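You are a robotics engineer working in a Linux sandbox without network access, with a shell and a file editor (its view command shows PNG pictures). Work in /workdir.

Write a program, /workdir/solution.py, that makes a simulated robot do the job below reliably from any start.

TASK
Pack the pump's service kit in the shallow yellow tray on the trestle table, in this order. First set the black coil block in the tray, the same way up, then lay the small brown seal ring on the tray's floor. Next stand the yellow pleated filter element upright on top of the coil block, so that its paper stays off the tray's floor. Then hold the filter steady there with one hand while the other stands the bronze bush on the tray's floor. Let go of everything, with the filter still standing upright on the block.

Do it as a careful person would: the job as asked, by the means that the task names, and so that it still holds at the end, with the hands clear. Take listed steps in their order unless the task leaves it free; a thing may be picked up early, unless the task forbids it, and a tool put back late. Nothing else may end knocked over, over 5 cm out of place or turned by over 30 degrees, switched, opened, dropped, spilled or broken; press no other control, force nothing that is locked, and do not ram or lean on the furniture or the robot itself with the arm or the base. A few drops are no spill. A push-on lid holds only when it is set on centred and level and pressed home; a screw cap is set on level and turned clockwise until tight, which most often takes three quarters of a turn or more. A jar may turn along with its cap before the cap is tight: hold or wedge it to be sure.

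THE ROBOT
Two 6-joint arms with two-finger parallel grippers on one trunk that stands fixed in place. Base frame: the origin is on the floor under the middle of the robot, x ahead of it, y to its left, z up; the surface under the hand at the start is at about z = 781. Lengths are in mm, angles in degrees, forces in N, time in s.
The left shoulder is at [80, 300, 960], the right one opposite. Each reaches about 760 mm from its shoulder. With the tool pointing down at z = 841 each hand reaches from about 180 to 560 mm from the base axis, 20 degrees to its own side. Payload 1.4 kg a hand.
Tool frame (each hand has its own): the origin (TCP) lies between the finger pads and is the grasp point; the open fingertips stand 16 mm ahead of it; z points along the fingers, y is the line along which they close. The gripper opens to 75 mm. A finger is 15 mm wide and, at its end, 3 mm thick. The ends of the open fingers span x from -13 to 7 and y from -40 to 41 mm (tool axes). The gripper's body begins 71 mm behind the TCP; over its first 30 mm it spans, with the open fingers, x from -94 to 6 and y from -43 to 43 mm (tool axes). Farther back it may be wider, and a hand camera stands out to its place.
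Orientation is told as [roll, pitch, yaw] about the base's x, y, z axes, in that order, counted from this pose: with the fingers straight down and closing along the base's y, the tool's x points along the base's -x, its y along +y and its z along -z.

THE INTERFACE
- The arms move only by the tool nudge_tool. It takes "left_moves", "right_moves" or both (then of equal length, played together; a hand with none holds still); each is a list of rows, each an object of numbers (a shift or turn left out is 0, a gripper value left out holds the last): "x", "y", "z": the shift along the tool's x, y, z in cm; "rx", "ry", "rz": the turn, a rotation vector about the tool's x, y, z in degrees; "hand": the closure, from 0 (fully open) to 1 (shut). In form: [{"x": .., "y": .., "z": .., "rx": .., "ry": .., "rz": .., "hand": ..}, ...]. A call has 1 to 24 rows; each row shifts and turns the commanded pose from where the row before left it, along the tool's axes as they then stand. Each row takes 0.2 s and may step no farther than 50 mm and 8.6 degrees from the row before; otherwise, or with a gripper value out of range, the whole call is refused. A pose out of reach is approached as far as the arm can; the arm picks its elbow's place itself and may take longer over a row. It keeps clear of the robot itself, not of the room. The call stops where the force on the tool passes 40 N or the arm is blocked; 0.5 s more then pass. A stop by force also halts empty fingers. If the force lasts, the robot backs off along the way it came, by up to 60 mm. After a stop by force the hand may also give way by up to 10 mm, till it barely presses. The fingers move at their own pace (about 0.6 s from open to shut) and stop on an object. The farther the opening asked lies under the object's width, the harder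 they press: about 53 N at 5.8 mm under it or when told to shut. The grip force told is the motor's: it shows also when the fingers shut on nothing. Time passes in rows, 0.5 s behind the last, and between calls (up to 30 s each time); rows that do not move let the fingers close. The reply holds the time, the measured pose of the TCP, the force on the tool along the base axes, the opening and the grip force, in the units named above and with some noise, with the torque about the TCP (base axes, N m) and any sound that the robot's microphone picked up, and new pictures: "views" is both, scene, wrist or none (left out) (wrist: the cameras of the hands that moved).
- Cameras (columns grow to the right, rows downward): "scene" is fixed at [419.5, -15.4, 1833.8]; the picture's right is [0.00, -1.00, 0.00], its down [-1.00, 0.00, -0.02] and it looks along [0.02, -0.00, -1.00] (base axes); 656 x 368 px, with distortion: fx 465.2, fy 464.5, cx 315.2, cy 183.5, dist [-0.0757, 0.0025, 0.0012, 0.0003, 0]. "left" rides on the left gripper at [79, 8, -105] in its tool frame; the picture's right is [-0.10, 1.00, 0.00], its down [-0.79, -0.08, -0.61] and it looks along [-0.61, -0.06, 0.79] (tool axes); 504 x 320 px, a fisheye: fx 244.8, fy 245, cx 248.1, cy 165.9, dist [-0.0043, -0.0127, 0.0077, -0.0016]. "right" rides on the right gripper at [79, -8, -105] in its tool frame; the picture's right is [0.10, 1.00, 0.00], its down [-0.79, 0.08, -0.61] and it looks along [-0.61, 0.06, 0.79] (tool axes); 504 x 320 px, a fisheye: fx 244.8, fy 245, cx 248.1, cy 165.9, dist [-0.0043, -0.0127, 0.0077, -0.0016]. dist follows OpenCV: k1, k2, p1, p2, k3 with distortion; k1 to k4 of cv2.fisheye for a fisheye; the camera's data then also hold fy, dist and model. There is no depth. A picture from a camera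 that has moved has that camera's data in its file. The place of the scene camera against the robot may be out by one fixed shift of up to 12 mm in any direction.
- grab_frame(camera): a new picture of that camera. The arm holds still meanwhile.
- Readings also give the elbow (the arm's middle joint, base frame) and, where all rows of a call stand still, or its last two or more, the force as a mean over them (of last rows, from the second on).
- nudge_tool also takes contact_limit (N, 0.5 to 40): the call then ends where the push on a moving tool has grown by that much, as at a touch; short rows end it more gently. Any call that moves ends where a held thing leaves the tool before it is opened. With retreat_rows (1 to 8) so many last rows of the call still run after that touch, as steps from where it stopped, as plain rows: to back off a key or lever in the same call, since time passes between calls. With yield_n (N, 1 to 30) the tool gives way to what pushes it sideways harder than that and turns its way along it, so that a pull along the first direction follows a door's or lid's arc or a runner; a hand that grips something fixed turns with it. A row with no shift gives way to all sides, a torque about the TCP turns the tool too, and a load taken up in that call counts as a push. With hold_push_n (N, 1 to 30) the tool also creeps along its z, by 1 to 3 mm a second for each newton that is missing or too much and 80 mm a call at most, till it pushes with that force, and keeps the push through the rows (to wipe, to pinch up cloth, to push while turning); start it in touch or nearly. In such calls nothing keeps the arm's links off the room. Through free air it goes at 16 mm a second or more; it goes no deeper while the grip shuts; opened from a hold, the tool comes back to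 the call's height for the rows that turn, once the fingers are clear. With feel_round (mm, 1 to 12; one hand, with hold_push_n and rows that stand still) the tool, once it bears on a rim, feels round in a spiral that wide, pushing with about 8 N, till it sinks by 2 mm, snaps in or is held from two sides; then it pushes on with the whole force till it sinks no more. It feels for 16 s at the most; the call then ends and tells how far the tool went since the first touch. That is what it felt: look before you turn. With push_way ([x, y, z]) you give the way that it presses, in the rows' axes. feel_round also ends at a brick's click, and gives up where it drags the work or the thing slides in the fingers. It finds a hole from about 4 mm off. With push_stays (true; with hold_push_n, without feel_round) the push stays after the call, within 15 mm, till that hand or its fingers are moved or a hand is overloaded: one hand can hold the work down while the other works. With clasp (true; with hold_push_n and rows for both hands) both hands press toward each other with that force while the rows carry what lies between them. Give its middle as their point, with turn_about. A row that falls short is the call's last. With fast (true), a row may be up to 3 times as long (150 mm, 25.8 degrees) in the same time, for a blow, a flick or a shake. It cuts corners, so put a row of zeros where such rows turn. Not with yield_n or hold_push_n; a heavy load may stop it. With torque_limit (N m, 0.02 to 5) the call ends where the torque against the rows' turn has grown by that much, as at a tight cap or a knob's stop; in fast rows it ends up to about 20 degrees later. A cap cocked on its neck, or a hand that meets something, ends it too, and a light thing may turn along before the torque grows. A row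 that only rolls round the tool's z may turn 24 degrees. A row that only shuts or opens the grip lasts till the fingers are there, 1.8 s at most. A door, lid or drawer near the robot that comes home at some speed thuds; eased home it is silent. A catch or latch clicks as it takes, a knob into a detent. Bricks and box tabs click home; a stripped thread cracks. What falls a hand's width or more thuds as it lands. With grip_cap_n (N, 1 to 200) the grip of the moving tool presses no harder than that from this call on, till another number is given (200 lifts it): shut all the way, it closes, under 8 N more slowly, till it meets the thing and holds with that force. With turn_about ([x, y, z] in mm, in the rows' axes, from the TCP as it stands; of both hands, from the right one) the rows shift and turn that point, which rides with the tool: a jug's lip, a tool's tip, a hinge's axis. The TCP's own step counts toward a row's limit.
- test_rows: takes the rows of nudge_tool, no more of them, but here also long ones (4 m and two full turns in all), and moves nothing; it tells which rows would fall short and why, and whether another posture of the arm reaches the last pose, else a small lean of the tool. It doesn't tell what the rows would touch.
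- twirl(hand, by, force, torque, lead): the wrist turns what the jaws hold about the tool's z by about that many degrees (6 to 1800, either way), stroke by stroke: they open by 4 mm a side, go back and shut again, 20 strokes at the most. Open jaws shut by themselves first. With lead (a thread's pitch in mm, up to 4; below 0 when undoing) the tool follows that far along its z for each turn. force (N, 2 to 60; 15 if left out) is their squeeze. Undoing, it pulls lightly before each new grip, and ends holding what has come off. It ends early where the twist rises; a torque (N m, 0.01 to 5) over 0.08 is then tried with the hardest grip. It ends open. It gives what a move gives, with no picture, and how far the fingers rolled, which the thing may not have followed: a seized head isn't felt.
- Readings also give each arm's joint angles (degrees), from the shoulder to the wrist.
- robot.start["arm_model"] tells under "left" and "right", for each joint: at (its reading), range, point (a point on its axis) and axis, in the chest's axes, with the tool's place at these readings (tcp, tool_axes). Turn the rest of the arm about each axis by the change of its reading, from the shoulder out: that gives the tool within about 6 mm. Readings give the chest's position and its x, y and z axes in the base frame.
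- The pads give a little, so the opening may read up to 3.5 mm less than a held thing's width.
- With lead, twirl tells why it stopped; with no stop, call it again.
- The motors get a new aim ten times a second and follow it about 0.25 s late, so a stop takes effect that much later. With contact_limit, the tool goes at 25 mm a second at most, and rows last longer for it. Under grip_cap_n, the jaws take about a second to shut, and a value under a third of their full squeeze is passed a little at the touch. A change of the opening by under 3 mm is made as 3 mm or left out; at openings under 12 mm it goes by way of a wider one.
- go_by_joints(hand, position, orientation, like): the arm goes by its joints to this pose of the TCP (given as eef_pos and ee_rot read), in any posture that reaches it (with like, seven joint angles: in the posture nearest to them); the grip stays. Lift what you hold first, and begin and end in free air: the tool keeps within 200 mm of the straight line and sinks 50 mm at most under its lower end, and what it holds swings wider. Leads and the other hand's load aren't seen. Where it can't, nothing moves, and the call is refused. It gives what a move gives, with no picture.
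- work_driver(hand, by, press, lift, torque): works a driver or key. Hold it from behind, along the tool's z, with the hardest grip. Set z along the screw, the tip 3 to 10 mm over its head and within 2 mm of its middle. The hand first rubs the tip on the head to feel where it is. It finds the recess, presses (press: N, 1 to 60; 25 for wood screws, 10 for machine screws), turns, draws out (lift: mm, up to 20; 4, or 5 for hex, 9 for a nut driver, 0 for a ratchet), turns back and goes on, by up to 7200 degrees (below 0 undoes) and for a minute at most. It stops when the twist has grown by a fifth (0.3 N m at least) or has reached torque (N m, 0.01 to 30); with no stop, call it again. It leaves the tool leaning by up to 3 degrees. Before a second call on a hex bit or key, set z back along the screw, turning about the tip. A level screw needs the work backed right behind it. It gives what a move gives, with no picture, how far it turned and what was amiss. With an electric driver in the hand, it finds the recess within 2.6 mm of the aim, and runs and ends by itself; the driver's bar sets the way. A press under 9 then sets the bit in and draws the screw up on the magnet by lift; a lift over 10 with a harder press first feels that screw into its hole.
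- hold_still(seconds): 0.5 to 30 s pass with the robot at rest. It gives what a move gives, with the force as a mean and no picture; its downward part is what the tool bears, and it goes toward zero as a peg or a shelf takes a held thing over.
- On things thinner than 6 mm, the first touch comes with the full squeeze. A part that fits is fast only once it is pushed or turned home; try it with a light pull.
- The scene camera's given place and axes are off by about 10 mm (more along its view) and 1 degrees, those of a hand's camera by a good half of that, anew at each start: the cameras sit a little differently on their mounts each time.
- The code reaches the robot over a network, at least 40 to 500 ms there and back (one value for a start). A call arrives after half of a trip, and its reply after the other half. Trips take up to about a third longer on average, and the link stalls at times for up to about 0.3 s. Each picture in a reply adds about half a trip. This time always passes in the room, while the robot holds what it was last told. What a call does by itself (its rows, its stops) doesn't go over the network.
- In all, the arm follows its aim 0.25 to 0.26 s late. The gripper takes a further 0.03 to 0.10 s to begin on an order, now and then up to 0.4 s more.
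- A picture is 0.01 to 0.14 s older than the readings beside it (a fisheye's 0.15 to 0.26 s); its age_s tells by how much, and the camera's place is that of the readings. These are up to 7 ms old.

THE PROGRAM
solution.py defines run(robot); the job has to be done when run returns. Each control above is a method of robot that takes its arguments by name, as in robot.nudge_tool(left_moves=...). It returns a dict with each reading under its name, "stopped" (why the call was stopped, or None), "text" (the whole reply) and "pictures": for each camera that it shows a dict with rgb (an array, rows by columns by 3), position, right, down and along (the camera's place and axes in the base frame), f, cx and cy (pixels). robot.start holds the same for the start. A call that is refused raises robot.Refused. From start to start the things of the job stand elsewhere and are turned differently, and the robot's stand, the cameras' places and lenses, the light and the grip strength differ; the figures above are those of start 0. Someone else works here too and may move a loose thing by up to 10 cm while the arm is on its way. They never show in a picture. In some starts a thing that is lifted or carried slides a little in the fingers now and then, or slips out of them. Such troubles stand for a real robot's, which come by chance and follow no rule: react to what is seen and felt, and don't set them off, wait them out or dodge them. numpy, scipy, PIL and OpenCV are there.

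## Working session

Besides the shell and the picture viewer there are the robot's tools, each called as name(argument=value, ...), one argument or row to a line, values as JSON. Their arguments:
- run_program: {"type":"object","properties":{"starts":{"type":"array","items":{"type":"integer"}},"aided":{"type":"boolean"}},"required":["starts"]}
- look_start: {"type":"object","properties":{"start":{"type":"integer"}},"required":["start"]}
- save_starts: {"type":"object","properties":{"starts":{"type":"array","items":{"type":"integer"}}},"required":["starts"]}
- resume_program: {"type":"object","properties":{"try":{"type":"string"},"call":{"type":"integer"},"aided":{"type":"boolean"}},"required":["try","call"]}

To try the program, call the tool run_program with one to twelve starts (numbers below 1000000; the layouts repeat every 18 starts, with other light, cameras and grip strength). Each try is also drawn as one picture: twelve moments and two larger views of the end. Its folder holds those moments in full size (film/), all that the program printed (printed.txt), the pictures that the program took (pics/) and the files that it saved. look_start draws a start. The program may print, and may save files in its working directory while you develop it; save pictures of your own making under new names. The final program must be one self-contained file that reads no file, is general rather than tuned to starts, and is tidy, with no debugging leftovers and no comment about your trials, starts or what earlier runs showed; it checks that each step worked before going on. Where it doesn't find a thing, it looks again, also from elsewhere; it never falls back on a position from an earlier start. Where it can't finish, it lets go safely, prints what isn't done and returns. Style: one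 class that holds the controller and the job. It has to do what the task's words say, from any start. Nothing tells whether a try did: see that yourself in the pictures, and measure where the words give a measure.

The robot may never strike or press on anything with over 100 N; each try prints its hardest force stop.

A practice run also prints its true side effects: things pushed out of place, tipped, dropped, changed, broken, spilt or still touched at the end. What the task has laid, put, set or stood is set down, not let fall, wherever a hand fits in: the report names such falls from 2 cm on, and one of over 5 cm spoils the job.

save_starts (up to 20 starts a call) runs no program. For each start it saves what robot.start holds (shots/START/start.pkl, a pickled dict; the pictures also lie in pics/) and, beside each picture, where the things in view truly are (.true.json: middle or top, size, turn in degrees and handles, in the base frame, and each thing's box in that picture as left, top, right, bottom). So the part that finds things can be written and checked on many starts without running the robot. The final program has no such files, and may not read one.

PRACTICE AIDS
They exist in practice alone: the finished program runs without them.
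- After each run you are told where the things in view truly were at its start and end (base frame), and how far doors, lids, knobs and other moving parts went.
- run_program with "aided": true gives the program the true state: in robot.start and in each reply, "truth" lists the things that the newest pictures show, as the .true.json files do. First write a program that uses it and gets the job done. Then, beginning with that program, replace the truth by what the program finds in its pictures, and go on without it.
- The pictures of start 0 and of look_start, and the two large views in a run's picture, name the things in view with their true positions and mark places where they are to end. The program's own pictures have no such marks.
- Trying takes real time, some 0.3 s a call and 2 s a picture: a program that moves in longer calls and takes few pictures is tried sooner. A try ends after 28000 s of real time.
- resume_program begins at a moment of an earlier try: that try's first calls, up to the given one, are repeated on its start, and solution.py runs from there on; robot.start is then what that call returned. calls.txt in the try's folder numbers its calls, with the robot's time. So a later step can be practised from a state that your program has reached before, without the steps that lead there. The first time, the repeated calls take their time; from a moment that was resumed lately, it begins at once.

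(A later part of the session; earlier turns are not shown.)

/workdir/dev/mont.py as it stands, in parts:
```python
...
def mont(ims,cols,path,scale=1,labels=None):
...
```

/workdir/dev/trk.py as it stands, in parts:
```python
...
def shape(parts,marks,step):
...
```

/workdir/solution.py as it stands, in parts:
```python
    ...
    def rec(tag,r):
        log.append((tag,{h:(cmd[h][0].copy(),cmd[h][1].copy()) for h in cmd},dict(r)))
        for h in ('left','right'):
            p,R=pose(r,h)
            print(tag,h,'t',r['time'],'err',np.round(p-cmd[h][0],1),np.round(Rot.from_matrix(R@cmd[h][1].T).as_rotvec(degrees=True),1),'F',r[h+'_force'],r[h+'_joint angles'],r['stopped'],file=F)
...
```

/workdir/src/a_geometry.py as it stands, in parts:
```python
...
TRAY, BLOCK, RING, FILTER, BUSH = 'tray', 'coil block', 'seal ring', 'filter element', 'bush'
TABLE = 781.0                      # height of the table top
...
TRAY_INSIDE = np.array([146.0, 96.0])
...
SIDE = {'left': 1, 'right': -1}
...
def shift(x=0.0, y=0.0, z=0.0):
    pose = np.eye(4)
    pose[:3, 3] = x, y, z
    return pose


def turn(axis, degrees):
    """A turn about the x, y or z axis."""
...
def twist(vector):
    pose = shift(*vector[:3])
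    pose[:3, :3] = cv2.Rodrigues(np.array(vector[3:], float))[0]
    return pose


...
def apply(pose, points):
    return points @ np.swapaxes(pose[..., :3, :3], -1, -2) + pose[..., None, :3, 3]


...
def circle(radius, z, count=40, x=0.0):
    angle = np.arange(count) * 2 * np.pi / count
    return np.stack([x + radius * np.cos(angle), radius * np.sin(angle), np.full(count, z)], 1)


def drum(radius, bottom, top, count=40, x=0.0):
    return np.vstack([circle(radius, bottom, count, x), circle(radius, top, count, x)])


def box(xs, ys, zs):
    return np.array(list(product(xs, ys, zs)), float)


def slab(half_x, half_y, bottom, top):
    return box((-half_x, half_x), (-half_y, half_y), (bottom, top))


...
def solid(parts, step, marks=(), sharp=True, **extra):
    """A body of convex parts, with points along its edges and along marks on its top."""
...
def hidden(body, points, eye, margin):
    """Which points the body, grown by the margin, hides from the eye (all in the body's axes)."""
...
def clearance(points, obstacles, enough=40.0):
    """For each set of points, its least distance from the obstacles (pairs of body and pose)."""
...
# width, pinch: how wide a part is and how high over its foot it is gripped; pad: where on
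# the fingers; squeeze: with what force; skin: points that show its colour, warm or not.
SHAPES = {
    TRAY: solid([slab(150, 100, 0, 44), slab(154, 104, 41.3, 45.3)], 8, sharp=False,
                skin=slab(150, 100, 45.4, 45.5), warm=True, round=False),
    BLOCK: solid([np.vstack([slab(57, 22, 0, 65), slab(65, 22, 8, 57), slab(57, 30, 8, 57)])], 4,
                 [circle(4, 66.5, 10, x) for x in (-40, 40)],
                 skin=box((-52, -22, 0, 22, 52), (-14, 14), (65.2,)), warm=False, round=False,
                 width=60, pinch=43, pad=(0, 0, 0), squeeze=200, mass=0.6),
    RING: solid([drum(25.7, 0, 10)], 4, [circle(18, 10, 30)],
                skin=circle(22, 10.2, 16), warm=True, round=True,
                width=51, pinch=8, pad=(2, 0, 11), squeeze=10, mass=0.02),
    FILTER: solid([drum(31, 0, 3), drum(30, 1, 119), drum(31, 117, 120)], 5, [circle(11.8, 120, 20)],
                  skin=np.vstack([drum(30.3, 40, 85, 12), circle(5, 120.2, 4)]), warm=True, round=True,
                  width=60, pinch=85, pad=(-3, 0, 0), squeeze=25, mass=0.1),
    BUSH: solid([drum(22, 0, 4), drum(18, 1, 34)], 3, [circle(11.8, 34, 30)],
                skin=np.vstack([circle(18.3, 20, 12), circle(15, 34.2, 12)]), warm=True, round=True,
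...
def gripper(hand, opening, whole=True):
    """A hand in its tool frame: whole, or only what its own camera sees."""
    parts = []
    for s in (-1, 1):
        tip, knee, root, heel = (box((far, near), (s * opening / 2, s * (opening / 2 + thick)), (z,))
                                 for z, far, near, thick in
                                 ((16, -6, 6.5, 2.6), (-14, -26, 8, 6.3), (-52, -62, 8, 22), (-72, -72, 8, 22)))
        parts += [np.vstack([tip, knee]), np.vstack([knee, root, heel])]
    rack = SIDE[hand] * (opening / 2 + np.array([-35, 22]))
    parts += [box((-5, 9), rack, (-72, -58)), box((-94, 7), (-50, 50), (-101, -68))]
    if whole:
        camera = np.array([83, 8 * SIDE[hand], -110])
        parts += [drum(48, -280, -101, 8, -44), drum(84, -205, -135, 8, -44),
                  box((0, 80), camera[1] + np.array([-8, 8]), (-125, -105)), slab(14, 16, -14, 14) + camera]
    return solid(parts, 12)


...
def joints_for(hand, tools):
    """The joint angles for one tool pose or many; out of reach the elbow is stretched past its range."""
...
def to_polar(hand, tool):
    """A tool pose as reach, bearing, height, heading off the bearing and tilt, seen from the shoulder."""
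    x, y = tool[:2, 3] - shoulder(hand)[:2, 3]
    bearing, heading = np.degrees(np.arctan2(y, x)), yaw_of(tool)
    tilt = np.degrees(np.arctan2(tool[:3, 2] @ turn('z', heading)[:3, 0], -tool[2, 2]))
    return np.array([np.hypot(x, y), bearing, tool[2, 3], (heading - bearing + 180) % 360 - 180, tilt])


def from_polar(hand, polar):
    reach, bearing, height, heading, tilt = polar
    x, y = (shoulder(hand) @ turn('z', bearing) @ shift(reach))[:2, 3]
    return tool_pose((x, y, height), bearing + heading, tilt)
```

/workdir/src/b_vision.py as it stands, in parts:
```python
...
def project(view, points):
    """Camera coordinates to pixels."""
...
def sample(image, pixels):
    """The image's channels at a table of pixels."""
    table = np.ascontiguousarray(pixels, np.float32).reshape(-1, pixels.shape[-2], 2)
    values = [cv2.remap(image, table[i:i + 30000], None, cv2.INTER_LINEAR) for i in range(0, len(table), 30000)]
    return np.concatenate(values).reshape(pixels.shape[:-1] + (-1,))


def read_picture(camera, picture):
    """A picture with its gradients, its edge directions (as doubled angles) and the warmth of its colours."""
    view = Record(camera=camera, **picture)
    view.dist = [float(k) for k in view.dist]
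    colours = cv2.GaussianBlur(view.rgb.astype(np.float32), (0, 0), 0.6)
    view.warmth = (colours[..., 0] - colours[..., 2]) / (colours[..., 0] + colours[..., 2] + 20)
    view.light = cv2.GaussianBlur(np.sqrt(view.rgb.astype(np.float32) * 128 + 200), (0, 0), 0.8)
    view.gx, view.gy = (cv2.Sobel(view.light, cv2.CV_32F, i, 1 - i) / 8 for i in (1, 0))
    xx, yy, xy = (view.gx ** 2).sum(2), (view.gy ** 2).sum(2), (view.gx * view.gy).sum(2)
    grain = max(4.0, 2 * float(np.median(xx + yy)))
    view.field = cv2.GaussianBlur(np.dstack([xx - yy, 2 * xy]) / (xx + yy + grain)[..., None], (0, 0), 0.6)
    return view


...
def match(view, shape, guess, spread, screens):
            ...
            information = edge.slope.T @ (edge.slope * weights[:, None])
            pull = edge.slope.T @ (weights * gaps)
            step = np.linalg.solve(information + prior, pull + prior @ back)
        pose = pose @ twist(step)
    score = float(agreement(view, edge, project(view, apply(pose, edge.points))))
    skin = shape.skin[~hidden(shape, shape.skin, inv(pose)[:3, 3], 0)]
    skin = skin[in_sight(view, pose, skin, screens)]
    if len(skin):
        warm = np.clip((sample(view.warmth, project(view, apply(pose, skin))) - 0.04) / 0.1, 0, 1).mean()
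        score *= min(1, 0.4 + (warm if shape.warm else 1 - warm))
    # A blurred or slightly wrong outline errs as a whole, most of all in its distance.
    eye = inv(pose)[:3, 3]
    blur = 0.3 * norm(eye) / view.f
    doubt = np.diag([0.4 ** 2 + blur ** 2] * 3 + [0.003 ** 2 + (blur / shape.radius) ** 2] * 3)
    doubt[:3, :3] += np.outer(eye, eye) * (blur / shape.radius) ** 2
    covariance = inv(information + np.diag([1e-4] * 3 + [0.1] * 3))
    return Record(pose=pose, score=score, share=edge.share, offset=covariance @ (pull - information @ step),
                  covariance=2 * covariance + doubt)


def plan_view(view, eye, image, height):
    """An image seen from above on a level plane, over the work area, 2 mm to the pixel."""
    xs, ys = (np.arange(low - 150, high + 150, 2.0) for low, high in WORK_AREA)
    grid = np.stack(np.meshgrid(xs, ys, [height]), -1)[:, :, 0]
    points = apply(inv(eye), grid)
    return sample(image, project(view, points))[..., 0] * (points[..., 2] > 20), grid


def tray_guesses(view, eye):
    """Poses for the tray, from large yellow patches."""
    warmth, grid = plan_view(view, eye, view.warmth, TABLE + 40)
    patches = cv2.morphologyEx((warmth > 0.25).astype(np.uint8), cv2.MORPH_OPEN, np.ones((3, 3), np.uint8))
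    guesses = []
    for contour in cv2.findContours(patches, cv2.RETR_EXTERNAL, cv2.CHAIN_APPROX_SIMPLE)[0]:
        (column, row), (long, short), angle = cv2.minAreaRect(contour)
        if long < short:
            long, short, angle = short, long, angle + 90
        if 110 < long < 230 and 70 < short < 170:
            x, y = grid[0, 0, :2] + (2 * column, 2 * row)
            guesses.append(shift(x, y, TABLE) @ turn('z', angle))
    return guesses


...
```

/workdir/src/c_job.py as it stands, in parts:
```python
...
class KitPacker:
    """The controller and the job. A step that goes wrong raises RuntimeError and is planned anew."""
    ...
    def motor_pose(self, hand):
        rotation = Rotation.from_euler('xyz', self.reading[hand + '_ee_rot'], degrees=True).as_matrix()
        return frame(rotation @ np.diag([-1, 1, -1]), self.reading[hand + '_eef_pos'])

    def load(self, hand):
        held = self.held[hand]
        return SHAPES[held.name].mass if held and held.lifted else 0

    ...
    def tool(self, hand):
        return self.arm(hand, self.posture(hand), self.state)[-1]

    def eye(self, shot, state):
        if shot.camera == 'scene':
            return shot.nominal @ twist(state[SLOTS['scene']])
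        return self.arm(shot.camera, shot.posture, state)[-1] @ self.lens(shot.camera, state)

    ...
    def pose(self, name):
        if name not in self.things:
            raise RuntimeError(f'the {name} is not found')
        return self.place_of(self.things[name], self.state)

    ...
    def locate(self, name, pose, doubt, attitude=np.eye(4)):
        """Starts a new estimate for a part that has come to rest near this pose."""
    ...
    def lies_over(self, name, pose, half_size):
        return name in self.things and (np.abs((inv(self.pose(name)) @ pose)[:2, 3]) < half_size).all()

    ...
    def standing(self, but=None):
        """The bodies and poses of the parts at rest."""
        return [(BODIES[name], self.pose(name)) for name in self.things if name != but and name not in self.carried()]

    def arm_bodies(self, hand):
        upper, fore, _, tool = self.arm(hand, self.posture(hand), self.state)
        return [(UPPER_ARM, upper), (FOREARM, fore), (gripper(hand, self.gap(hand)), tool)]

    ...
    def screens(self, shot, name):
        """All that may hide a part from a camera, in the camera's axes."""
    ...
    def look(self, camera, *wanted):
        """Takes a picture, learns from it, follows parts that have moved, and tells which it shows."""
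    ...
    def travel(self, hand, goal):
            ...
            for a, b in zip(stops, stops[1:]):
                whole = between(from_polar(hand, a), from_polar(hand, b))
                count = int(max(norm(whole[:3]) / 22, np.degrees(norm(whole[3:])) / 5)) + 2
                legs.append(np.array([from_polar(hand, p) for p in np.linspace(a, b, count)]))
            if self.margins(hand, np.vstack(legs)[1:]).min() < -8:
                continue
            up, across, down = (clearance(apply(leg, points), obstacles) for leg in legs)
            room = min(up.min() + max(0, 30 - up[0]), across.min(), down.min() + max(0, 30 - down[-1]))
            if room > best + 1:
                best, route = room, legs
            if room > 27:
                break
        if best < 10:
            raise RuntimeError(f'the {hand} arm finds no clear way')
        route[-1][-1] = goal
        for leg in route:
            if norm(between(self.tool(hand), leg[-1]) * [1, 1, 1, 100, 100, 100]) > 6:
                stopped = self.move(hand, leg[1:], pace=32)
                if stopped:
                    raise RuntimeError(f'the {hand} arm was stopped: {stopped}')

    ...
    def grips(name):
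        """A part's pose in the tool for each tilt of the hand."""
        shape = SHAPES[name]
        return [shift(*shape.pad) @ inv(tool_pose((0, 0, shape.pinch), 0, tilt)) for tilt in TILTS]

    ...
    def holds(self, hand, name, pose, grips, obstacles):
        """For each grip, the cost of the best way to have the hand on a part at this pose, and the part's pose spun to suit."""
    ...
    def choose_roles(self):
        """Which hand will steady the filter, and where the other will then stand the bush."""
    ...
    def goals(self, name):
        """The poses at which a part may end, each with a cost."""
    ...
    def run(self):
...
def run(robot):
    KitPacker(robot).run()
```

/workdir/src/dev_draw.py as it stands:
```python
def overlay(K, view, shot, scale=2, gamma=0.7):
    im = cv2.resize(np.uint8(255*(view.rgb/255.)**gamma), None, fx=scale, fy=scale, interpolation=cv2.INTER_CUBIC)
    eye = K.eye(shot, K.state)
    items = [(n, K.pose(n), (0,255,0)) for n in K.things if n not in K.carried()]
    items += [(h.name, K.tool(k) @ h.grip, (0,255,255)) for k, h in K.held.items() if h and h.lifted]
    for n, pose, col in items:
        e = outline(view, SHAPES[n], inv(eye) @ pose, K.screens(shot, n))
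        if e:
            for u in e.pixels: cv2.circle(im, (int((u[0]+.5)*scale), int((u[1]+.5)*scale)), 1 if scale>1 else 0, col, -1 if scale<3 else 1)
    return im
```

View /workdir/dev/a.png

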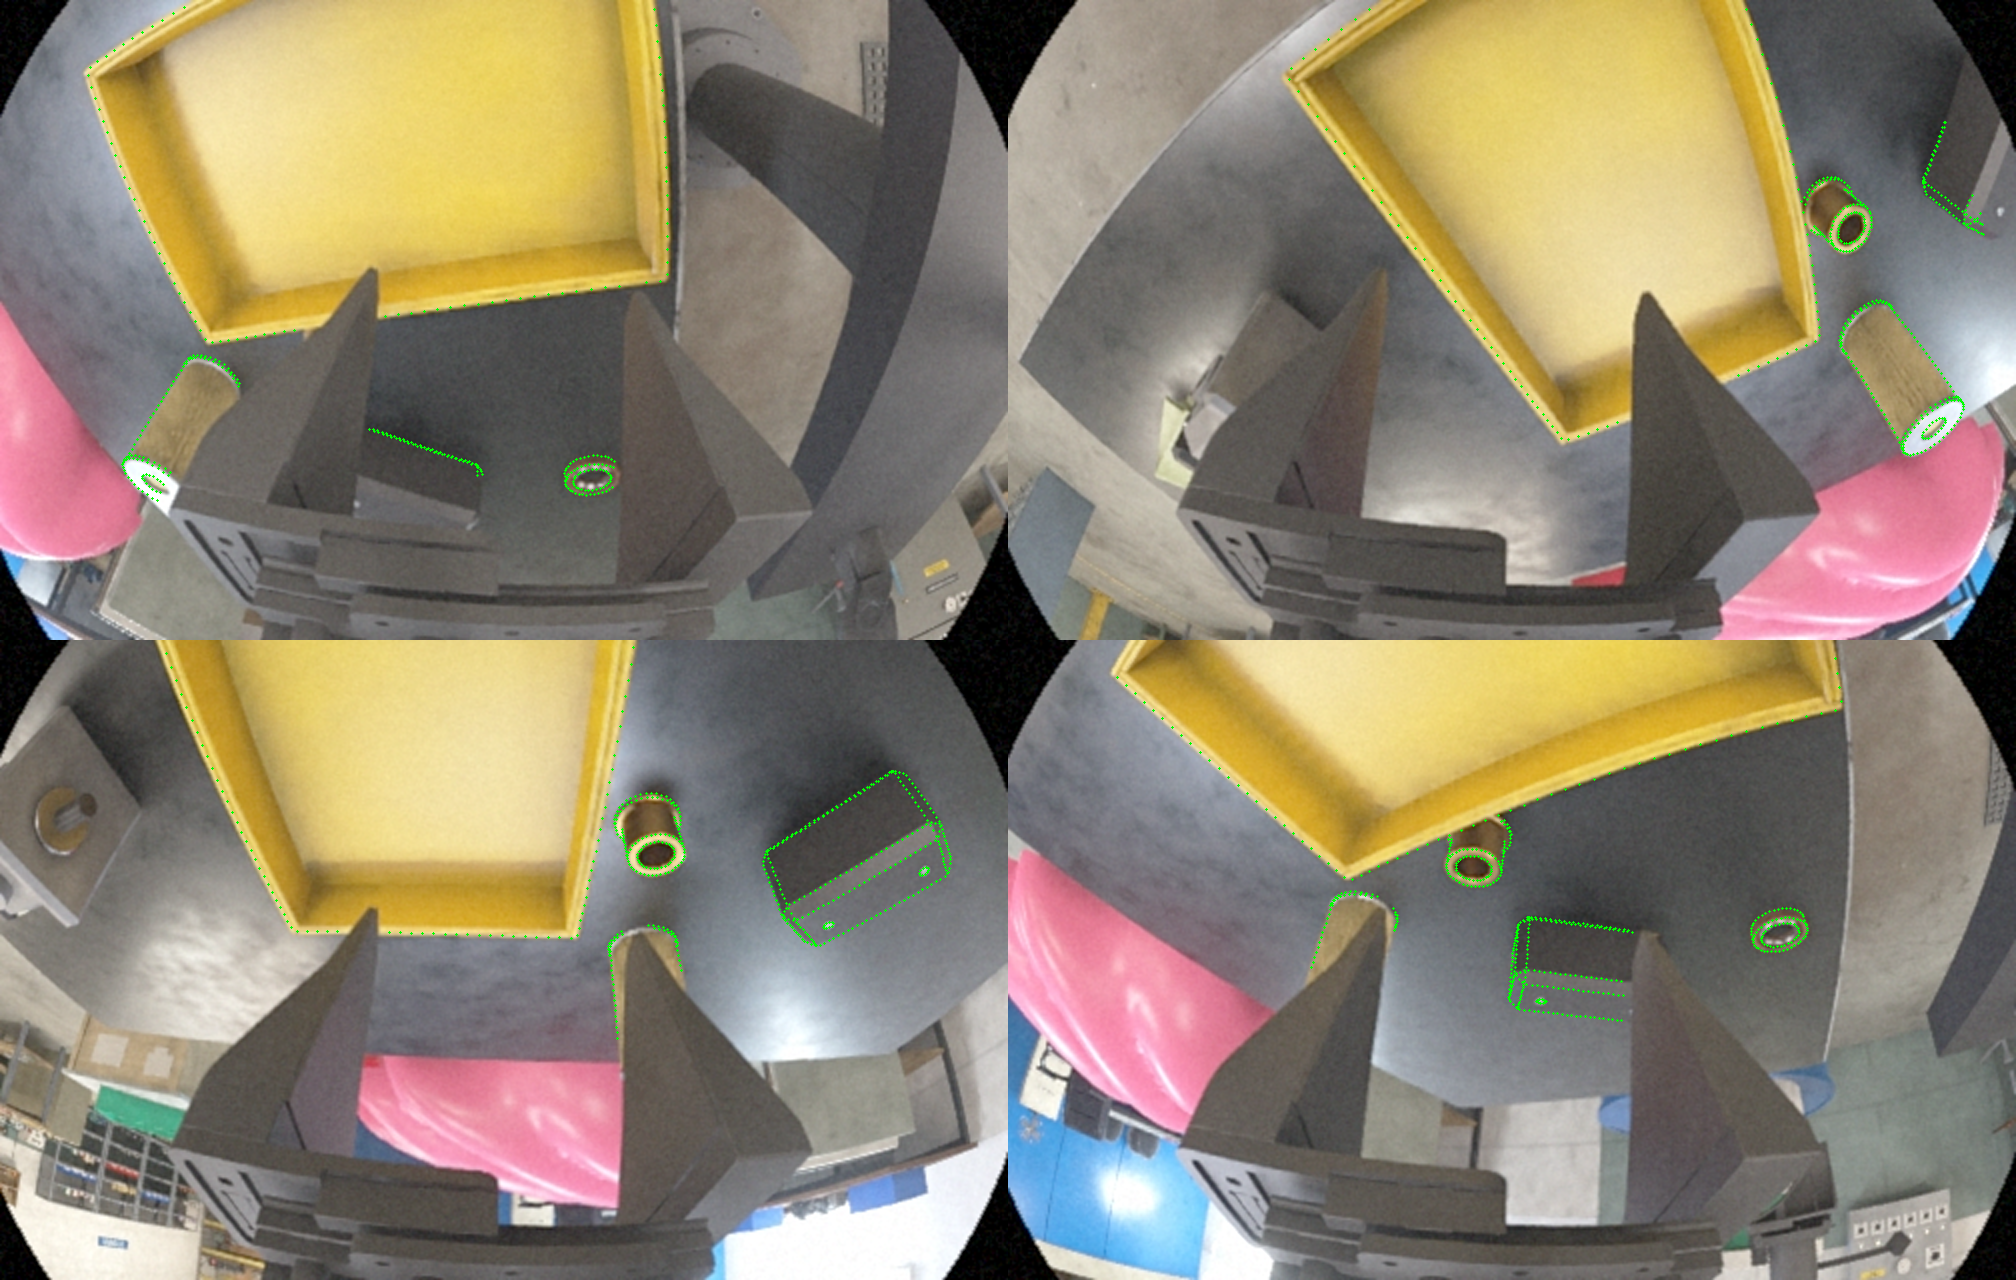

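```bash
cd /workdir/src; cat > t_x.py <<'E'
import sys,pickle,json,time
exec(open('a_geometry.py').read()+open('b_vision.py').read()+open('c_job.py').read()+open('dev_draw.py').read())
np.set_printoptions(precision=1,suppress=True,linewidth=200)
L=pickle.load(open(f'../runs/004_start9/log.pkl','rb')); s=pickle.load(open(f'../shots/9/start.pkl','rb'))
class R:
    start=s; cur=s
    def grab_frame(self,camera): return self.cur
r=R(); K=KitPacker(r); K.look('scene',*SHAPES)
for tag,c,rep in L:
    if tag in('right0','right1'): r.cur=rep; K.look('right')
    if tag=='right1': break
shot=K.sightings[-1].shot; T=inv(K.eye(shot,K.state))@K.pose(BLOCK)
for body,place in K.screens(shot,BLOCK):
    b=inv(place); P=apply(b@T,SHAPES[BLOCK].points)
    print(len(body.hulls),[hidden(Record(hulls=[h]),P,b[:3,3],1.5).mean().round(2) for h in body.hulls],b[:3,3])
E
python t_x.py
```

```text
4 [np.float64(0.0), np.float64(0.0), np.float64(0.0), np.float64(0.0)] [-88.7 -50.3 285.1]
3 [np.float64(0.0), np.float64(0.0), np.float64(0.0)] [-303.1 -240.3  284.8]
1 [np.float64(0.0)] [  20.2 -389.5  284.8]
2 [np.float64(0.0), np.float64(0.0)] [-192.6 -171.8  284.8]
1 [np.float64(0.0)] [ 114.2 -588.4  146.2]
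2 [np.float64(0.0), np.float64(0.0)] [ 116.1 -588.4  115.9]
10 [np.float64(0.0), np.float64(0.0), np.float64(0.0), np.float64(0.0), np.float64(0.0), np.float64(0.0), np.float64(0.0), np.float64(0.0), np.float64(0.0), np.float64(0.0)] [ -41.8 -614.  -112.3]
6 [np.float64(0.03), np.float64(0.35), np.float64(0.0), np.float64(0.0), np.float64(0.69), np.float64(0.09)] [  78.4   -9.9 -104.5]
```

```bash
cd /workdir/src; python - <<'E'
s=open('a_geometry.py').read()
s=s.replace("box((-5, 9), rack, (-72, -58))","box((-5, 9), rack, (-74, -66))")
s=s.replace("solid([slab(150, 100, 0, 44), slab(154, 104, 41.3, 45.3)], 8, sharp=False,\n                skin=slab(150, 100, 45.4, 45.5), warm=True,",
 "solid([slab(149.8, 99.8, 0, 44), np.vstack([slab(153, 103, 41.5, 45.8), slab(154.6, 104.6, 42.7, 44.6)])],\n                8, sharp=False, skin=slab(150, 100, 45.9, 46), hue=(0.45, 2),")
s=s.replace("warm=False,","hue=None,")
s=s.replace("solid([drum(25.7, 0, 10)], 4, [circle(18, 10, 30)],\n                skin=circle(22, 10.2, 16), warm=True,","solid([drum(25.7, 0.3, 9.7)], 4, [circle(18, 9.7, 30)],\n                skin=circle(22, 10, 16), hue=(-1, 0.42),")
s=s.replace("[drum(31, 0, 3), drum(30, 1, 119), drum(31, 117, 120)]","[drum(31, 0.5, 2.5), drum(30, 1, 119), drum(31, 118, 120)]")
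s=s.replace("[drum(22, 0, 4), drum(18, 1, 34)], 3, [circle(11.8, 34, 30)]","[drum(22, 0.5, 3.5), drum(17.9, 1, 34)], 3, [circle(11.6, 34, 30)]")
s=s.replace("warm=True,","hue=(0.48, 2),")
s=s.replace("skin: points that show its colour, warm or not.","skin: points that show its colour; hue: its range\n# from red (0) to yellow (1), or None for black.")
open('a_geometry.py','w').write(s)
s=open('b_vision.py').read()
s=s.replace('''    colours = cv2.GaussianBlur(view.rgb.astype(np.float32), (0, 0), 0.6)
    view.warmth = (colours[..., 0] - colours[..., 2]) / (colours[..., 0] + colours[..., 2] + 20)
''','''    colours = cv2.GaussianBlur(view.rgb.astype(np.float32), (0, 0), 0.6)
    greys = colours[(np.abs(warmth(colours)) < 0.2) & (colours[..., 1] > 25)]
    view.colours = colours / np.median(greys / greys.mean(1, keepdims=True), 0) if len(greys) else colours
''')
s=s.replace('''def read_picture(camera, picture):
    """A picture with its gradients, its edge directions (as doubled angles) and the warmth of its colours."""''','''def warmth(colours):
    return (colours[..., 0] - colours[..., 2]) / (colours[..., 0] + colours[..., 2] + 20)


def colour_match(shape, colours):
    """A factor for a fit's score: 1 if these are the shape's colours, less if not."""
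    warm = np.clip((warmth(colours) - 0.03) / 0.1, 0, 1).mean()
    if shape.hue is None:
        return min(1, 1.4 - warm)
    red, green, blue = colours.mean(0)
    hue = (green - blue) / max(red - blue, 1)
    return min(1, 0.4 + warm) * max(0.55, 1 - 3 * abs(hue - np.clip(hue, *shape.hue)))


def read_picture(camera, picture):
    """A picture with its colour cast removed, its gradients and its edge directions (as doubled angles)."""''')
s=s.replace('''        warm = np.clip((sample(view.warmth, project(view, apply(pose, skin))) - 0.04) / 0.1, 0, 1).mean()
        score *= min(1, 0.4 + (warm if shape.warm else 1 - warm))
''','''        score *= colour_match(shape, sample(view.colours, project(view, apply(pose, skin))))
''')
s=s.replace('''    warmth, grid = plan_view(view, eye, view.warmth, TABLE + 40)
    patches = cv2.morphologyEx((warmth > 0.25)''','''    warm, grid = plan_view(view, eye, warmth(view.colours), TABLE + 40)
    patches = cv2.morphologyEx((warm > 0.25)''')
s=s.replace("blur = 0.3 * norm(eye) / view.f\n","blur = 0.3 * norm(eye) / view.f + 0.003 * shape.radius\n")
open('b_vision.py','w').write(s)
E
cat > t_det.py <<'E'
import sys,pickle,json,time
exec(open('a_geometry.py').read()+open('b_vision.py').read()+open('c_job.py').read())
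NAMES={'kit tray':TRAY,'coil block':BLOCK,'small shaft seal':RING,'filter element':FILTER,'large bronze bush':BUSH}
for i in map(int,sys.argv[1:]):
    s=pickle.load(open(f'../shots/{i}/start.pkl','rb'))
    tr={NAMES[t['name']]:t for t in json.load(open(f'../shots/{i}/pics/000_scene.true.json'))['things'] if t['name'] in NAMES}
    class R:
        start=s
        def grab_frame(self,camera): return s
    K=KitPacker(R()); rec=K.record; sc={}
    def record(shot,thing,fit):
        sc[([n for n,t in K.things.items() if t is thing]+['fing'])[0]+shot.camera]=fit.score; rec(shot,thing,fit)
    K.record=record
    K.look('scene',*SHAPES)
    out=' | '.join('%s %.2f (%d %d)'%(n[:4],sc[n+'scene'],*(K.pose(n)[:2,3]-(tr[n]['centre'][:2] if n in tr else 0))) if n in K.things else n[:4]+' -' for n in SHAPES)
    a=K.look('left'); b=K.look('right')
    print(i,out,'|| L %.2f'%sc.get('fingleft',0),''.join(n[0] for n in a),'R %.2f'%sc.get('fingright',0),''.join(n[0] for n in b),len(K.state),flush=True)
E
cat > t_plan.py <<'E'
import sys,pickle,json,time
exec(open('a_geometry.py').read()+open('b_vision.py').read()+open('c_job.py').read())
np.set_printoptions(precision=0,suppress=True,linewidth=200)
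NAMES={'kit tray':TRAY,'coil block':BLOCK,'small shaft seal':RING,'filter element':FILTER,'large bronze bush':BUSH}
class Fake:
    class Refused(Exception): pass
    def __init__(s,start):
        s.start={k:v for k,v in start.items() if k!='pictures'}; s.r=dict(s.start); s.t=0; s.calls=0
    def nudge_tool(s,left_moves=None,right_moves=None,**kw):
        h='left' if left_moves else 'right'; T=K.motor_pose(h); s.calls+=1
        for row in left_moves or right_moves:
            v=[row.get(k,0) for k in('x','y','z','rx','ry','rz')]; assert norm(v[:3])<=5 and norm(v[3:])<=8.6
            T=T@twist(np.r_[np.array(v[:3])*10,np.radians(v[3:])]); s.t+=.2
            if 'hand' in row: s.r[h+'_opening']=SHAPES[cur].width if row['hand']==1 else 75*(1-row['hand'])
        s.r[h+'_eef_pos']=T[:3,3]; s.r[h+'_ee_rot']=Rotation.from_matrix(T[:3,:3]@np.diag([-1,1,-1])).as_euler('xyz',degrees=True); s.r['stopped']=None; s.t+=.5
        return s.r
def layout(i):
    if i<18: src=i
    else: src=i%18
    tr={NAMES[t['name']]:shift(*t['centre'][:2],TABLE)@turn('z',t['yaw']) for t in json.load(open(f'../shots/{src}/pics/000_scene.true.json'))['things'] if t['name'] in NAMES}
    if i>=18:
        rng=np.random.default_rng(i); n=list(SHAPES)[rng.integers(5)]
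        while 1:
            a=rng.uniform(0,7); d=rng.uniform(40,100); T=shift(d*np.cos(a),d*np.sin(a))@tr[n]
            if clearance(apply(T,SHAPES[n].points),[(SHAPES[m],tr[m]) for m in tr if m!=n])>10 and T[0,3]>290: tr[n]=T; print('moved',n,T[:2,3],end=' '); break
    return pickle.load(open(f'../shots/{src}/start.pkl','rb')),tr
for i in map(int,sys.argv[1:]):
    s,tr=layout(i); F=Fake(s); K=KitPacker(F); t0=time.time(); looks=[0]
    def look(cam,*w):
        looks[0]+=1
        for n in tr:
            if n not in K.things: K.locate(n,tr[n],1)
        return set(tr)
    K.look=look; g=K.grasp; lg=K.let_go
    def grasp(hand,name,grip,pose=None):
        global cur; cur=name; g(hand,name,grip,pose); p=to_polar(hand,K.tool(hand)); print('%s:%s r%d h%d t%d'%(hand[0].upper(),name[:4],p[0],p[3],round(p[4])),end='')
    def let_go(hand):
        n=K.held[hand].name; p=to_polar(hand,K.tool(hand)); T=K.tool(hand)@K.held[hand].grip; q=(inv(K.pose(TRAY))@T)[:2,3]
        print(' > r%d h%d %s'%(p[0],p[3],q if K.lies_over(TRAY,T,TRAY_INSIDE) else 'RELAY'),end=' | '); lg(hand)
    K.grasp=grasp; K.let_go=let_go
    print(i,end=' '); K.run(); print('    %ds sim %d calls %d looks %.0fs cpu'%(F.t,F.calls,looks[0],time.time()-t0),flush=True)
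E
export OMP_NUM_THREADS=1; python t_det.py $(seq 0 17) > /tmp/d1 2>&1 & python t_plan.py $(seq 0 17) > /tmp/d2 2>&1; wait; cat /tmp/d1; cut -c1-330 /tmp/d2 | head -70
```

```text
0 tray 0.94 (9 0) | coil 0.53 (6 -2) | seal 0.76 (4 -2) | filt 0.85 (6 0) | bush 0.75 (4 0) || L 0.81 tsfc R 0.77 tfbc 68
1 tray 0.89 (4 -7) | coil 0.60 (6 -4) | seal 0.62 (4 -4) | filt 0.64 (8 -4) | bush 0.52 (7 -3) || L 0.91 sfbct R 0.87 tbfc 68
2 tray 0.89 (2 2) | coil 0.60 (4 1) | seal 0.73 (3 0) | filt 0.85 (3 0) | bush 0.49 (2 0) || L 0.84 tsfc R 0.82 sbfct 68
3 tray 0.92 (14 -9) | coil 0.50 (14 -9) | seal 0.69 (15 -9) | filt 0.87 (13 -9) | bush 0.70 (14 -9) || L 0.83 tsfc R 0.81 sbfct 68
4 tray 0.89 (10 -13) | coil 0.45 (12 -11) | seal 0.62 (10 -6) | filt 0.77 (19 -8) | bush 0.62 (16 -7) || L 0.84 sbct R 0.71 tbfc 68
5 tray 0.92 (1 0) | coil 0.51 (-2 -3) | seal 0.67 (-6 -4) | filt 0.84 (-4 -1) | bush 0.65 (-5 -3) || L 0.73 sbct R 0.80 tfc 68
6 tray 0.83 (0 -24) | coil 0.64 (4 -17) | seal 0.59 (7 -13) | filt 0.73 (12 -20) | bush 0.60 (8 -16) || L 0.85 stc R 0.72 tbfc 68
7 tray 0.89 (13 -12) | coil 0.54 (16 -9) | seal 0.71 (22 -5) | filt 0.81 (20 -11) | bush 0.62 (24 -12) || L 0.88 stfc R 0.83 tfc 68
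8 tray 0.88 (-15 -5) | coil 0.55 (-22 -4) | seal 0.68 (-24 2) | filt 0.88 (-15 -5) | bush 0.70 (-17 -1) || L 0.86 tsfc R 0.85 tbc 68
9 tray 0.92 (5 1) | coil 0.55 (5 0) | seal 0.74 (7 0) | filt 0.78 (6 1) | bush 0.68 (6 0) || L 0.84 tsbc R 0.76 tfbc 68
10 tray 0.89 (7 4) | coil 0.52 (13 12) | seal 0.66 (8 14) | filt 0.87 (18 10) | bush 0.72 (18 14) || L 0.92 tsbc R 0.77 tfc 68
11 tray 0.93 (-23 3) | coil 0.53 (-20 4) | seal 0.72 (-21 6) | filt 0.86 (-21 1) | bush 0.72 (-21 1) || L 0.87 tsbc R 0.73 tbf 68
12 tray 0.81 (6 14) | coil 0.50 (4 13) | seal 0.73 (5 15) | filt 0.83 (7 14) | bush 0.73 (5 12) || L 0.87 tbc R 0.75 tsfc 68
13 tray 0.72 (-14 10) | coil 0.41 (-9 8) | seal 0.69 (-8 3) | filt 0.81 (-14 7) | bush 0.69 (-10 3) || L 0.91 sfct R 0.81 tbfc 68
14 tray 0.92 (-7 15) | coil 0.48 (-8 15) | seal 0.75 (-9 16) | filt 0.74 (-7 16) | bush 0.63 (-8 16) || L 0.87 sbct R 0.76 tfc 68
15 tray 0.93 (-14 15) | coil 0.67 (-12 13) | seal 0.73 (-10 13) | filt 0.74 (-13 11) | bush 0.67 (-11 11) || L 0.88 sfct R 0.86 tbfc 68
16 tray 0.89 (-5 -2) | coil 0.54 (-7 0) | seal - | filt 0.77 (0 6) | bush - || L 0.78 tc R 0.77 tf 60
17 tray 0.90 (1 -8) | coil 0.53 (2 -10) | seal 0.68 (0 -14) | filt 0.83 (0 -11) | bush 0.72 (-2 -11) || L 0.85 sfct R 0.81 tbfc 68
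0 R:coil r499 h36 t30 > r576 h-5 [25. 25.] | Trying again: no hand can take the seal ring to its place.
Trying again: no hand can take the seal ring to its place.
Trying again: no hand can take the seal ring to its place.
Trying again: no hand can take the seal ring to its place.
Trying again: no hand can take the seal ring to its place.
Trying again: no hand can take the seal ring to its place.
Trying again: no hand can take the seal ring to its place.
Trying again: no hand can take the seal ring to its place.
Trying again: no hand can take the seal ring to its place.
Trying again: no hand can take the seal ring to its place.
Trying again: no hand can take the seal ring to its place.
Trying again: no hand can take the seal ring to its place.
Trying again: no hand can take the seal ring to its place.
Trying again: no hand can take the seal ring to its place.
Trying again: no hand can take the seal ring to its place.
Trying again: no hand can take the seal ring to its place.
Trying again: no hand can take the seal ring to its place.
Not done: the seal ring is not laid in the tray.
Not done: the filter is not stood on the coil block.
Not done: the bush is not stood in the tray with the filter held.
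    71s sim 32 calls 32 looks 16s cpu
1 R:coil r541 h-61 t38 > r557 h-26 [ 50. -25.] | R:seal r487 h0 t30 > r433 h-60 [-75. -50.] | R:filt r646 h0 t50 > r557 h0 [ 53. -25.] | R:filt r559 h45 t50L:bush r572 h0 t44 > r633 h-15 [-75.  25.] |  > r559 h45 [ 53. -25.] | The kit is packed.
    200s sim 96 calls 39 looks 4s cpu
2 R:coil r444 h38 t10 > r434 h53 [75. -0.] | R:seal r597 h-15 t38 > r365 h30 [-0. 50.] | R:filt r574 h0 t38 > r433 h0 [76.  0.] | R:filt r433 h15 t20L:bush r634 h0 t44Trying again: the left arm finds no clear way.
 > r450 h0 RELAY | L:bush r451 h0 t38 > r593 h-15 [-75.  25.] |  > r433 h15 [77.  0.] | The kit is packed.
    227s sim 113 calls 45 looks 9s cpu
3 L:coil r419 h-17 t50 > r461 h47 RELAY | R:coil r637 h-16 t50 > r509 h-45 [-50.  25.] | L:seal r551 h0 t30 > r425 h0 RELAY | R:seal r548 h-15 t30 > r554 h45 [-75. -50.] | R:filt r643 h0 t50 > r509 h0 [-52.  24.] | Trying again: no hand can take the bush to its place.
Trying again: no hand can take the bush to its place.
Trying again: no hand can take the bush to its place.
Trying again: no hand can take the bush to its place.
Trying again: no hand can take the bush to its place.
Trying again: no hand can take the bush to its place.
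Trying again: no hand can take the bush to its place.
Trying again: no hand can take the bush to its place.
Trying again: no hand can take the bush to its place.
Trying again: no hand can take the bush to its place.
Trying again: no hand can take the bush to its place.
Trying again: no hand can take the bush to its place.
Trying again: no hand can take the bush to its place.
Not done: the bush is not stood in the tray with the filter held.
    210s sim 103 calls 56 looks 62s cpu
4 R:coil r534 h-21 t20 > r493 h18 [ 50. -25.] | L:seal r387 h0 t30 > r557 h-15 [-0. 25.] | L:filt r622 h0 t50 > r630 h0 [ 52. -25.] | R:filt r493 h30 t30L:bush r624 h0 t38Trying again: the left arm finds no clear way.
 > r440 h0 RELAY | L:bush r442 h0 t20 > r495 h-15 [-75.  50.] |  > r493 h30 [ 52. -25.] | The kit is packed.
    234s sim 114 calls 45 looks 10s cpu
5 R:coil r532 h32 t30 > r537 h-44 [-50.  25.] | R:seal r622 h0 t38 > r430 h-45 [50. 50.] | R:filt r704 h0 t66 > r538 h0 [-52.  24.] | R:filt r538 h45 t44L:bush r429 h0 t30 > r579 h0 [ 75. -25.] |  > r538 h45 [-53.  24.] | The kit is packed.
    205s sim 99 calls 39 looks 6s cpu
6 R:coil r496 h-34 t30 > r483 h-67 [-75.   0.] | L:seal r365 h0 t10 > r444 h0 RELAY | R:seal r528 h0 t20 > r404 h15 [ 0. 25.] | L:filt r715 h15 t66 > r651 h0 [-77.  -0.] | R:filt r484 h60 t44L:bush r530 h0 t20 > r529 h-30 [ 75. -50.] |  > r484 h60 [-77.   0.] | The kit is packed.
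    231s sim 115 calls 46 looks 14s cpu
7 R:coil r490 h-36 t20 > r503 h16 [ 50. -25.] | L:seal r434 h0 t10 > r393 h0 RELAY | R:seal r487 h0 t20 > r478 h75 [-0. 50.] | R:filt r525 h15 t30 > r502 h0 [ 52. -25.] | R:filt r503 h-15 t30L:bush r661 h0 t50 > r563 h-30 [-75.  25.] |  > r503 h-15 [ 52. -25.] | The kit is packed.
    230s sim 114 calls 46 looks 14s cpu
8 R:coil r514 h40 t20 > r485 h-43 [ 50. -25.] | L:seal r387 h0 t20 > r500 h0 RELAY | R:seal r512 h0 t20 > r530 h45 [75. 50.] | Trying again: no hand can take the filter element to its place.
Trying again: no hand can take the filter element to its place.
Trying again: no hand can take the filter element to its place.
Trying again: no hand can take the filter element to its place.
Trying again: no hand can take the filter element to its place.
Trying again: no hand can take the filter element to its place.
Trying again: no hand can take the filter element to its place.
Trying again: no hand can take the filter element to its place.
Trying again: no hand can take the filter element to its place.
Trying again: no hand can take the filter element to its place.
Trying again: no hand can take the filter element to its place.
Trying again: no hand can take the filter element to its place.
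Trying again: no hand can take the filter element to its place.
Trying again: no hand can take the filter element to its place.
Trying again: no hand can take the filter element to its place.
Not done: the filter is not stood on the coil block.
Not done: the bush is not stood in the tray with the filter held.
    136s sim 67 calls 44 looks 45s cpu
9 L:coil r507 h-15 t20 > r477 h37 RELAY | R:coil r490 h-38 t20 > r484 h-42 [ 50. -25.] | R:seal r565 h0 t30 > r526 h45 [75. 50.] | L:filt r700 h0 t66 > r677 h0 [ 52. -25.] | R:filt r485 h45 t38L:bush r588 h-45 t38 > r556 h-45 [-75.  25.] |  > r485 h45 [ 52. -25.] | The kit is packed.
    233s sim 113 calls 46 looks 10s cpu
```

```bash
cd /workdir/src; grep -v "^Trying again: no hand" /tmp/d2 | tail -n +24 | cut -c1-330; cat > t_x.py <<'E'
src=open('t_plan.py').read(); exec(src[:src.index('for i in map')])
s,tr=layout(0); K=KitPacker(Fake(s))
for n in tr: K.locate(n,tr[n],1)
K.locate(BLOCK,tr[TRAY]@shift(25,25)@turn('z',0),1)
K.choose_roles(); print(K.holder,K.bush_spot[:2,3])
np.set_printoptions(precision=1)
for c,g in K.goals(RING): print(g[:2,3],K.holds('right',RING,g,K.grips(RING),K.standing(RING))[0])
for t in (0,10,20,30,40,50,55,60,66,74):
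    print(t,[[max([0]+[r for r in range(200,800,2) if joints_for('left',from_polar('left',(r,0,z,0,t)))[2]>a and abs(joints_for('left',from_polar('left',(r,0,z,0,t)))[3])<84]) for a in (14.5,30)] for z in (800,860,950,1020)])
E
python t_x.py
```

```text
Not done: the filter is not stood on the coil block.
Not done: the bush is not stood in the tray with the filter held.
    136s sim 67 calls 44 looks 45s cpu
9 L:coil r507 h-15 t20 > r477 h37 RELAY | R:coil r490 h-38 t20 > r484 h-42 [ 50. -25.] | R:seal r565 h0 t30 > r526 h45 [75. 50.] | L:filt r700 h0 t66 > r677 h0 [ 52. -25.] | R:filt r485 h45 t38L:bush r588 h-45 t38 > r556 h-45 [-75.  25.] |  > r485 h45 [ 52. -25.] | The kit is packed.
    233s sim 113 calls 46 looks 10s cpu
10 R:coil r536 h-51 t30 > r469 h-20 [ 50. -25.] | R:seal r486 h0 t20 > r500 h60 [50. 50.] | L:filt r651 h0 t50 > r617 h0 [ 52. -24.] | R:filt r471 h60 t50L:bush r580 h0 t30 > r494 h0 [-75.  25.] |  > r471 h60 [ 53. -24.] | The kit is packed.
    203s sim 98 calls 39 looks 11s cpu
11 R:coil r560 h31 t30 > r584 h-16 [-50.  25.] | Trying again: no hand can take the seal ring to its place.
Not done: the seal ring is not laid in the tray.
Not done: the filter is not stood on the coil block.
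Not done: the bush is not stood in the tray with the filter held.
    74s sim 34 calls 32 looks 60s cpu
12 R:coil r529 h-31 t20 > r528 h-5 [ 50. -25.] | L:seal r462 h0 t10 > r403 h0 RELAY | R:seal r529 h0 t20 > r538 h45 [-0. 50.] | L:filt r682 h0 t74 > r721 h0 [ 52. -24.] | R:filt r529 h30 t38L:bush r567 h0 t30 > r584 h0 [-75.  25.] |  > r529 h30 [ 52. -24.] | The kit is packed.
    231s sim 115 calls 46 looks 11s cpu
13 R:coil r499 h-46 t20 > r515 h21 [ 50. -25.] | L:seal r468 h0 t38 > r590 h-45 [-0. 50.] | L:filt r674 h15 t66 > r683 h0 [ 52. -25.] | R:filt r515 h45 t38L:bush r497 h0 t30 > r565 h30 [-75.  25.] |  > r515 h45 [ 52. -25.] | The kit is packed.
    200s sim 96 calls 39 looks 6s cpu
14 R:coil r474 h-72 t20 > r454 h17 [-50.  25.] | L:seal r290 h-45 t30 > r582 h-15 [  0. -25.] | L:filt r632 h0 t58 > r656 h0 [-52.  25.] | R:filt r454 h0 t20L:bush r635 h-30 t44Trying again: the left arm finds no clear way.
 > r431 h0 RELAY | L:bush r434 h0 t20 > r505 h-30 [100. -50.] |  > r454 h0 [-52.  25.] | The kit is packed.
    238s sim 115 calls 45 looks 13s cpu
15 R:coil r513 h-12 t20 > r459 h-67 [-75.   0.] | R:seal r607 h0 t38 > r377 h-45 [ 0. 50.] | R:filt r658 h0 t50 > r459 h0 [-76.  -0.] | R:filt r459 h15 t20L:bush r563 h0 t30Trying again: the left arm finds no clear way.
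 > r499 h0 RELAY | L:bush r499 h0 t30Trying again: the left arm finds no clear way.
 > r499 h0 RELAY | L:bush r499 h0 t30Trying again: the left arm finds no clear way.
 > r499 h0 RELAY | L:bush r499 h0 t30Trying again: the left arm finds no clear way.
 > r499 h0 RELAY | L:bush r499 h0 t30Trying again: the left arm finds no clear way.
 > r499 h0 RELAY | L:bush r499 h0 t30Trying again: the left arm finds no clear way.
 > r499 h0 RELAY | L:bush r499 h0 t30Trying again: the left arm finds no clear way.
 > r499 h0 RELAY | L:bush r499 h0 t30Trying again: the left arm finds no clear way.
 > r499 h0 RELAY | L:bush r499 h0 t30Trying again: the left arm finds no clear way.
 > r499 h0 RELAY | L:bush r499 h0 t30Trying again: the left arm finds no clear way.
 > r499 h0 RELAY | L:bush r499 h0 t30Trying again: the left arm finds no clear way.
 > r499 h0 RELAY | L:bush r499 h0 t30Trying again: the left arm finds no clear way.
 > r499 h0 RELAY | L:bush r499 h0 t30Trying again: the left arm finds no clear way.
 > r499 h0 RELAY | L:bush r499 h0 t30Trying again: the left arm finds no clear way.
 > r499 h0 RELAY | L:bush r499 h0 t30Trying again: the left arm finds no clear way.
 > r499 h0 RELAY | Not done: the bush is not stood in the tray with the filter held.
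    581s sim 299 calls 121 looks 42s cpu
16 R:coil r490 h-12 t10 > r420 h38 [-75.   0.] | L:seal r418 h15 t20 > r535 h15 [50. 25.] | L:filt r459 h0 t44 > r585 h0 [-76.  -1.] | R:filt r420 h45 t44L:bush r527 h0 t20 > r457 h-30 [ 75. -50.] |  > r420 h45 [-76.  -0.] | The kit is packed.
    205s sim 99 calls 39 looks 10s cpu
17 R:coil r473 h85 t20 > r501 h-38 [-50.  25.] | R:seal r573 h0 t30 > r539 h45 [-75. -50.] | R:filt r616 h0 t44 > r501 h0 [-52.  25.] | R:filt r502 h45 t44L:bush r647 h0 t44 > r615 h-30 [ 75. -25.] |  > r502 h45 [-52.  25.] | The kit is packed.
    205s sim 98 calls 39 looks 5s cpu
left [-100.  -25.]
[ 506.3 -206.5] [inf inf inf inf inf inf inf inf inf inf inf]
[ 584.8 -303.8] [inf inf 3.2 4.9 inf inf inf inf inf inf inf]
[ 609.7 -303. ] [inf inf inf inf inf inf inf inf inf inf inf]
[ 634.7 -302.1] [inf inf inf inf inf inf inf inf inf inf inf]
[ 659.7 -301.2] [inf inf inf inf inf inf inf inf inf inf inf]
[ 684.7 -300.4] [inf inf inf inf inf inf inf inf inf inf inf]
[ 709.7 -299.5] [inf inf inf inf inf inf inf inf inf inf inf]
0 [[484, 480], [466, 466], [402, 402], [0, 0]]
10 [[526, 522], [514, 508], [470, 470], [392, 392]]
20 [[570, 564], [556, 552], [522, 516], [474, 474]]
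30 [[612, 608], [600, 596], [568, 562], [528, 522]]
40 [[654, 648], [644, 638], [614, 610], [578, 572]]
50 [[690, 686], [684, 678], [660, 654], [628, 622]]
55 [[706, 702], [702, 696], [680, 674], [650, 644]]
60 [[722, 716], [718, 712], [700, 694], [672, 668]]
66 [[736, 732], [736, 730], [720, 716], [698, 692]]
74 [[752, 746], [754, 748], [744, 740], [726, 720]]
```

```bash
cd /workdir/src; sed -e 's/^            if room > best + 1:/            DBG.append((top,up.min(),up[0],across.min(),down.min(),down[-1]))\n&/' -e "s/^            raise RuntimeError(f'the {hand} arm finds no clear way')/            print(start,end,np.array(DBG[-12:]),[round(clearance(apply(legs[2],points),[o]).min()) for o in obstacles]); raise SystemExit/" c_job.py > /tmp/c_dbg.py; sed -e "s#open('c_job.py').read()#'DBG=[]\\\\n'+open('/tmp/c_dbg.py').read()#" t_plan.py > t_x.py; python t_x.py 15; python t_x.py 4
```

```text
15 R:coil r513 h-12 t20 > r459 h-67 [-75.   0.] | R:seal r607 h0 t38 > r377 h-45 [ 0. 50.] | R:filt r658 h0 t50 > r459 h0 [-76.  -0.] | R:filt r459 h15 t20L:bush r563 h0 t30[563. -22. 831.   0.  30.] [576. -59. 836.  15.  30.] [[ 896.   24.   24.  -12.   -3.   30.]
 [ 916.   24.   24.  -16.  -16.   30.]
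 [ 936.   24.   24.  -12.  -12.   30.]
 [ 956.   24.   24.  -12.  -12.   30.]
 [ 976.   24.   24.  -16.  -16.   30.]
 [ 996.   24.   24.  -21.  -21.   30.]
 [1016.   24.   24.   -7.  -12.   30.]
 [1036.   24.   24.   -8.  -15.   30.]
 [1056.   24.   24.  -14.  -16.   30.]
 [1076.   24.   24.  -18.  -18.   30.]
 [1096.   24.   24.   -9.  -13.   30.]
 [1116.   24.   24.  -12.  -17.   30.]] [40, 34, 40, 40, 40, 40, 7, -17, 22, 30]
4 R:coil r534 h-21 t20 > r493 h18 [ 50. -25.] | L:seal r387 h0 t30 > r557 h-15 [-0. 25.] | L:filt r622 h0 t50 > r630 h0 [ 52. -25.] | R:filt r493 h30 t30L:bush r624 h0 t38[623.  -5. 830.   0.  38.] [517. -51. 836.  60.  38.] [[ 896.   24.   24.  -14.   16.   27.]
 [ 916.   24.   24.  -18.   10.   27.]
 [ 936.   24.   24.  -21.   -2.   27.]
 [ 956.   24.   24.  -20.  -13.   27.]
 [ 976.   24.   24.  -24.  -14.   27.]
 [ 996.   24.   24.   -9.   -7.   27.]
 [1016.   24.   24.  -20.  -20.   27.]
 [1036.   24.   24.   -5.   -8.   27.]
 [1056.   24.   24.  -20.  -20.   27.]
 [1076.   24.   24.   -3.   -8.   27.]
 [1096.   24.   24.  -19.  -20.   27.]
 [1116.   24.   24.   -1.   -9.   27.]] [40, 38, 27, 40, 40, 40, -2, -9, 25, 29]
```

```bash
cd /workdir/src; cat > t_x.py <<'E'
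import sys,pickle,json,time
sys.path.insert(0,'../dev'); from mont import mont
exec(open('a_geometry.py').read()+open('b_vision.py').read()+open('c_job.py').read()+open('dev_draw.py').read())
L=pickle.load(open(f'../runs/002_start0/log.pkl','rb')); s=pickle.load(open(f'../shots/0/start.pkl','rb'))
class R:
    start=s; cur=s
    def grab_frame(self,camera): return self.cur
r=R(); K=KitPacker(r); K.look('scene',*SHAPES); shot=K.sightings[0].shot
for tag,c,rep in L[4:]:
    for cam in rep['pictures']: r.cur=rep; K.look(cam)
ims=[]
for tag,c,rep in L:
    if tag in 'bdfi' and 'scene' in rep['pictures']:
        K.reading.update(rep); v=read_picture('scene',rep['pictures']['scene']); eye=K.eye(shot,K.state)
        im=cv2.resize(np.uint8(255*(v.rgb/255.)**.55),None,fx=2,fy=2,interpolation=cv2.INTER_CUBIC)
        for h in SIDE:
            print(tag,h,to_polar(h,K.tool(h)).round())
            for (b,T),col in zip(K.arm_bodies(h),[(255,0,0),(0,0,255),(0,255,0)]):
                for u in project(v,apply(inv(eye)@T,b.points)): cv2.circle(im,(int(u[0]*2+1),int(u[1]*2+1)),1,col,-1)
        ims.append(im[200:,130:1130])
mont(ims,2,'../dev/a.png')
E
python t_x.py
```

```text
b left [381. -24. 961. -61.   1.]
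b right [382.  16. 955.  59.   2.]
d left [485. -18. 971.  -1.  24.]
d right [477.  12. 962.  -0.  20.]
f left [382. -15. 951.  -0.  35.]
f right [383.  15. 940.   0.  31.]
i left [267.  24. 959.  -6.   5.]
i right [520.  35. 954.   1.  26.]
```

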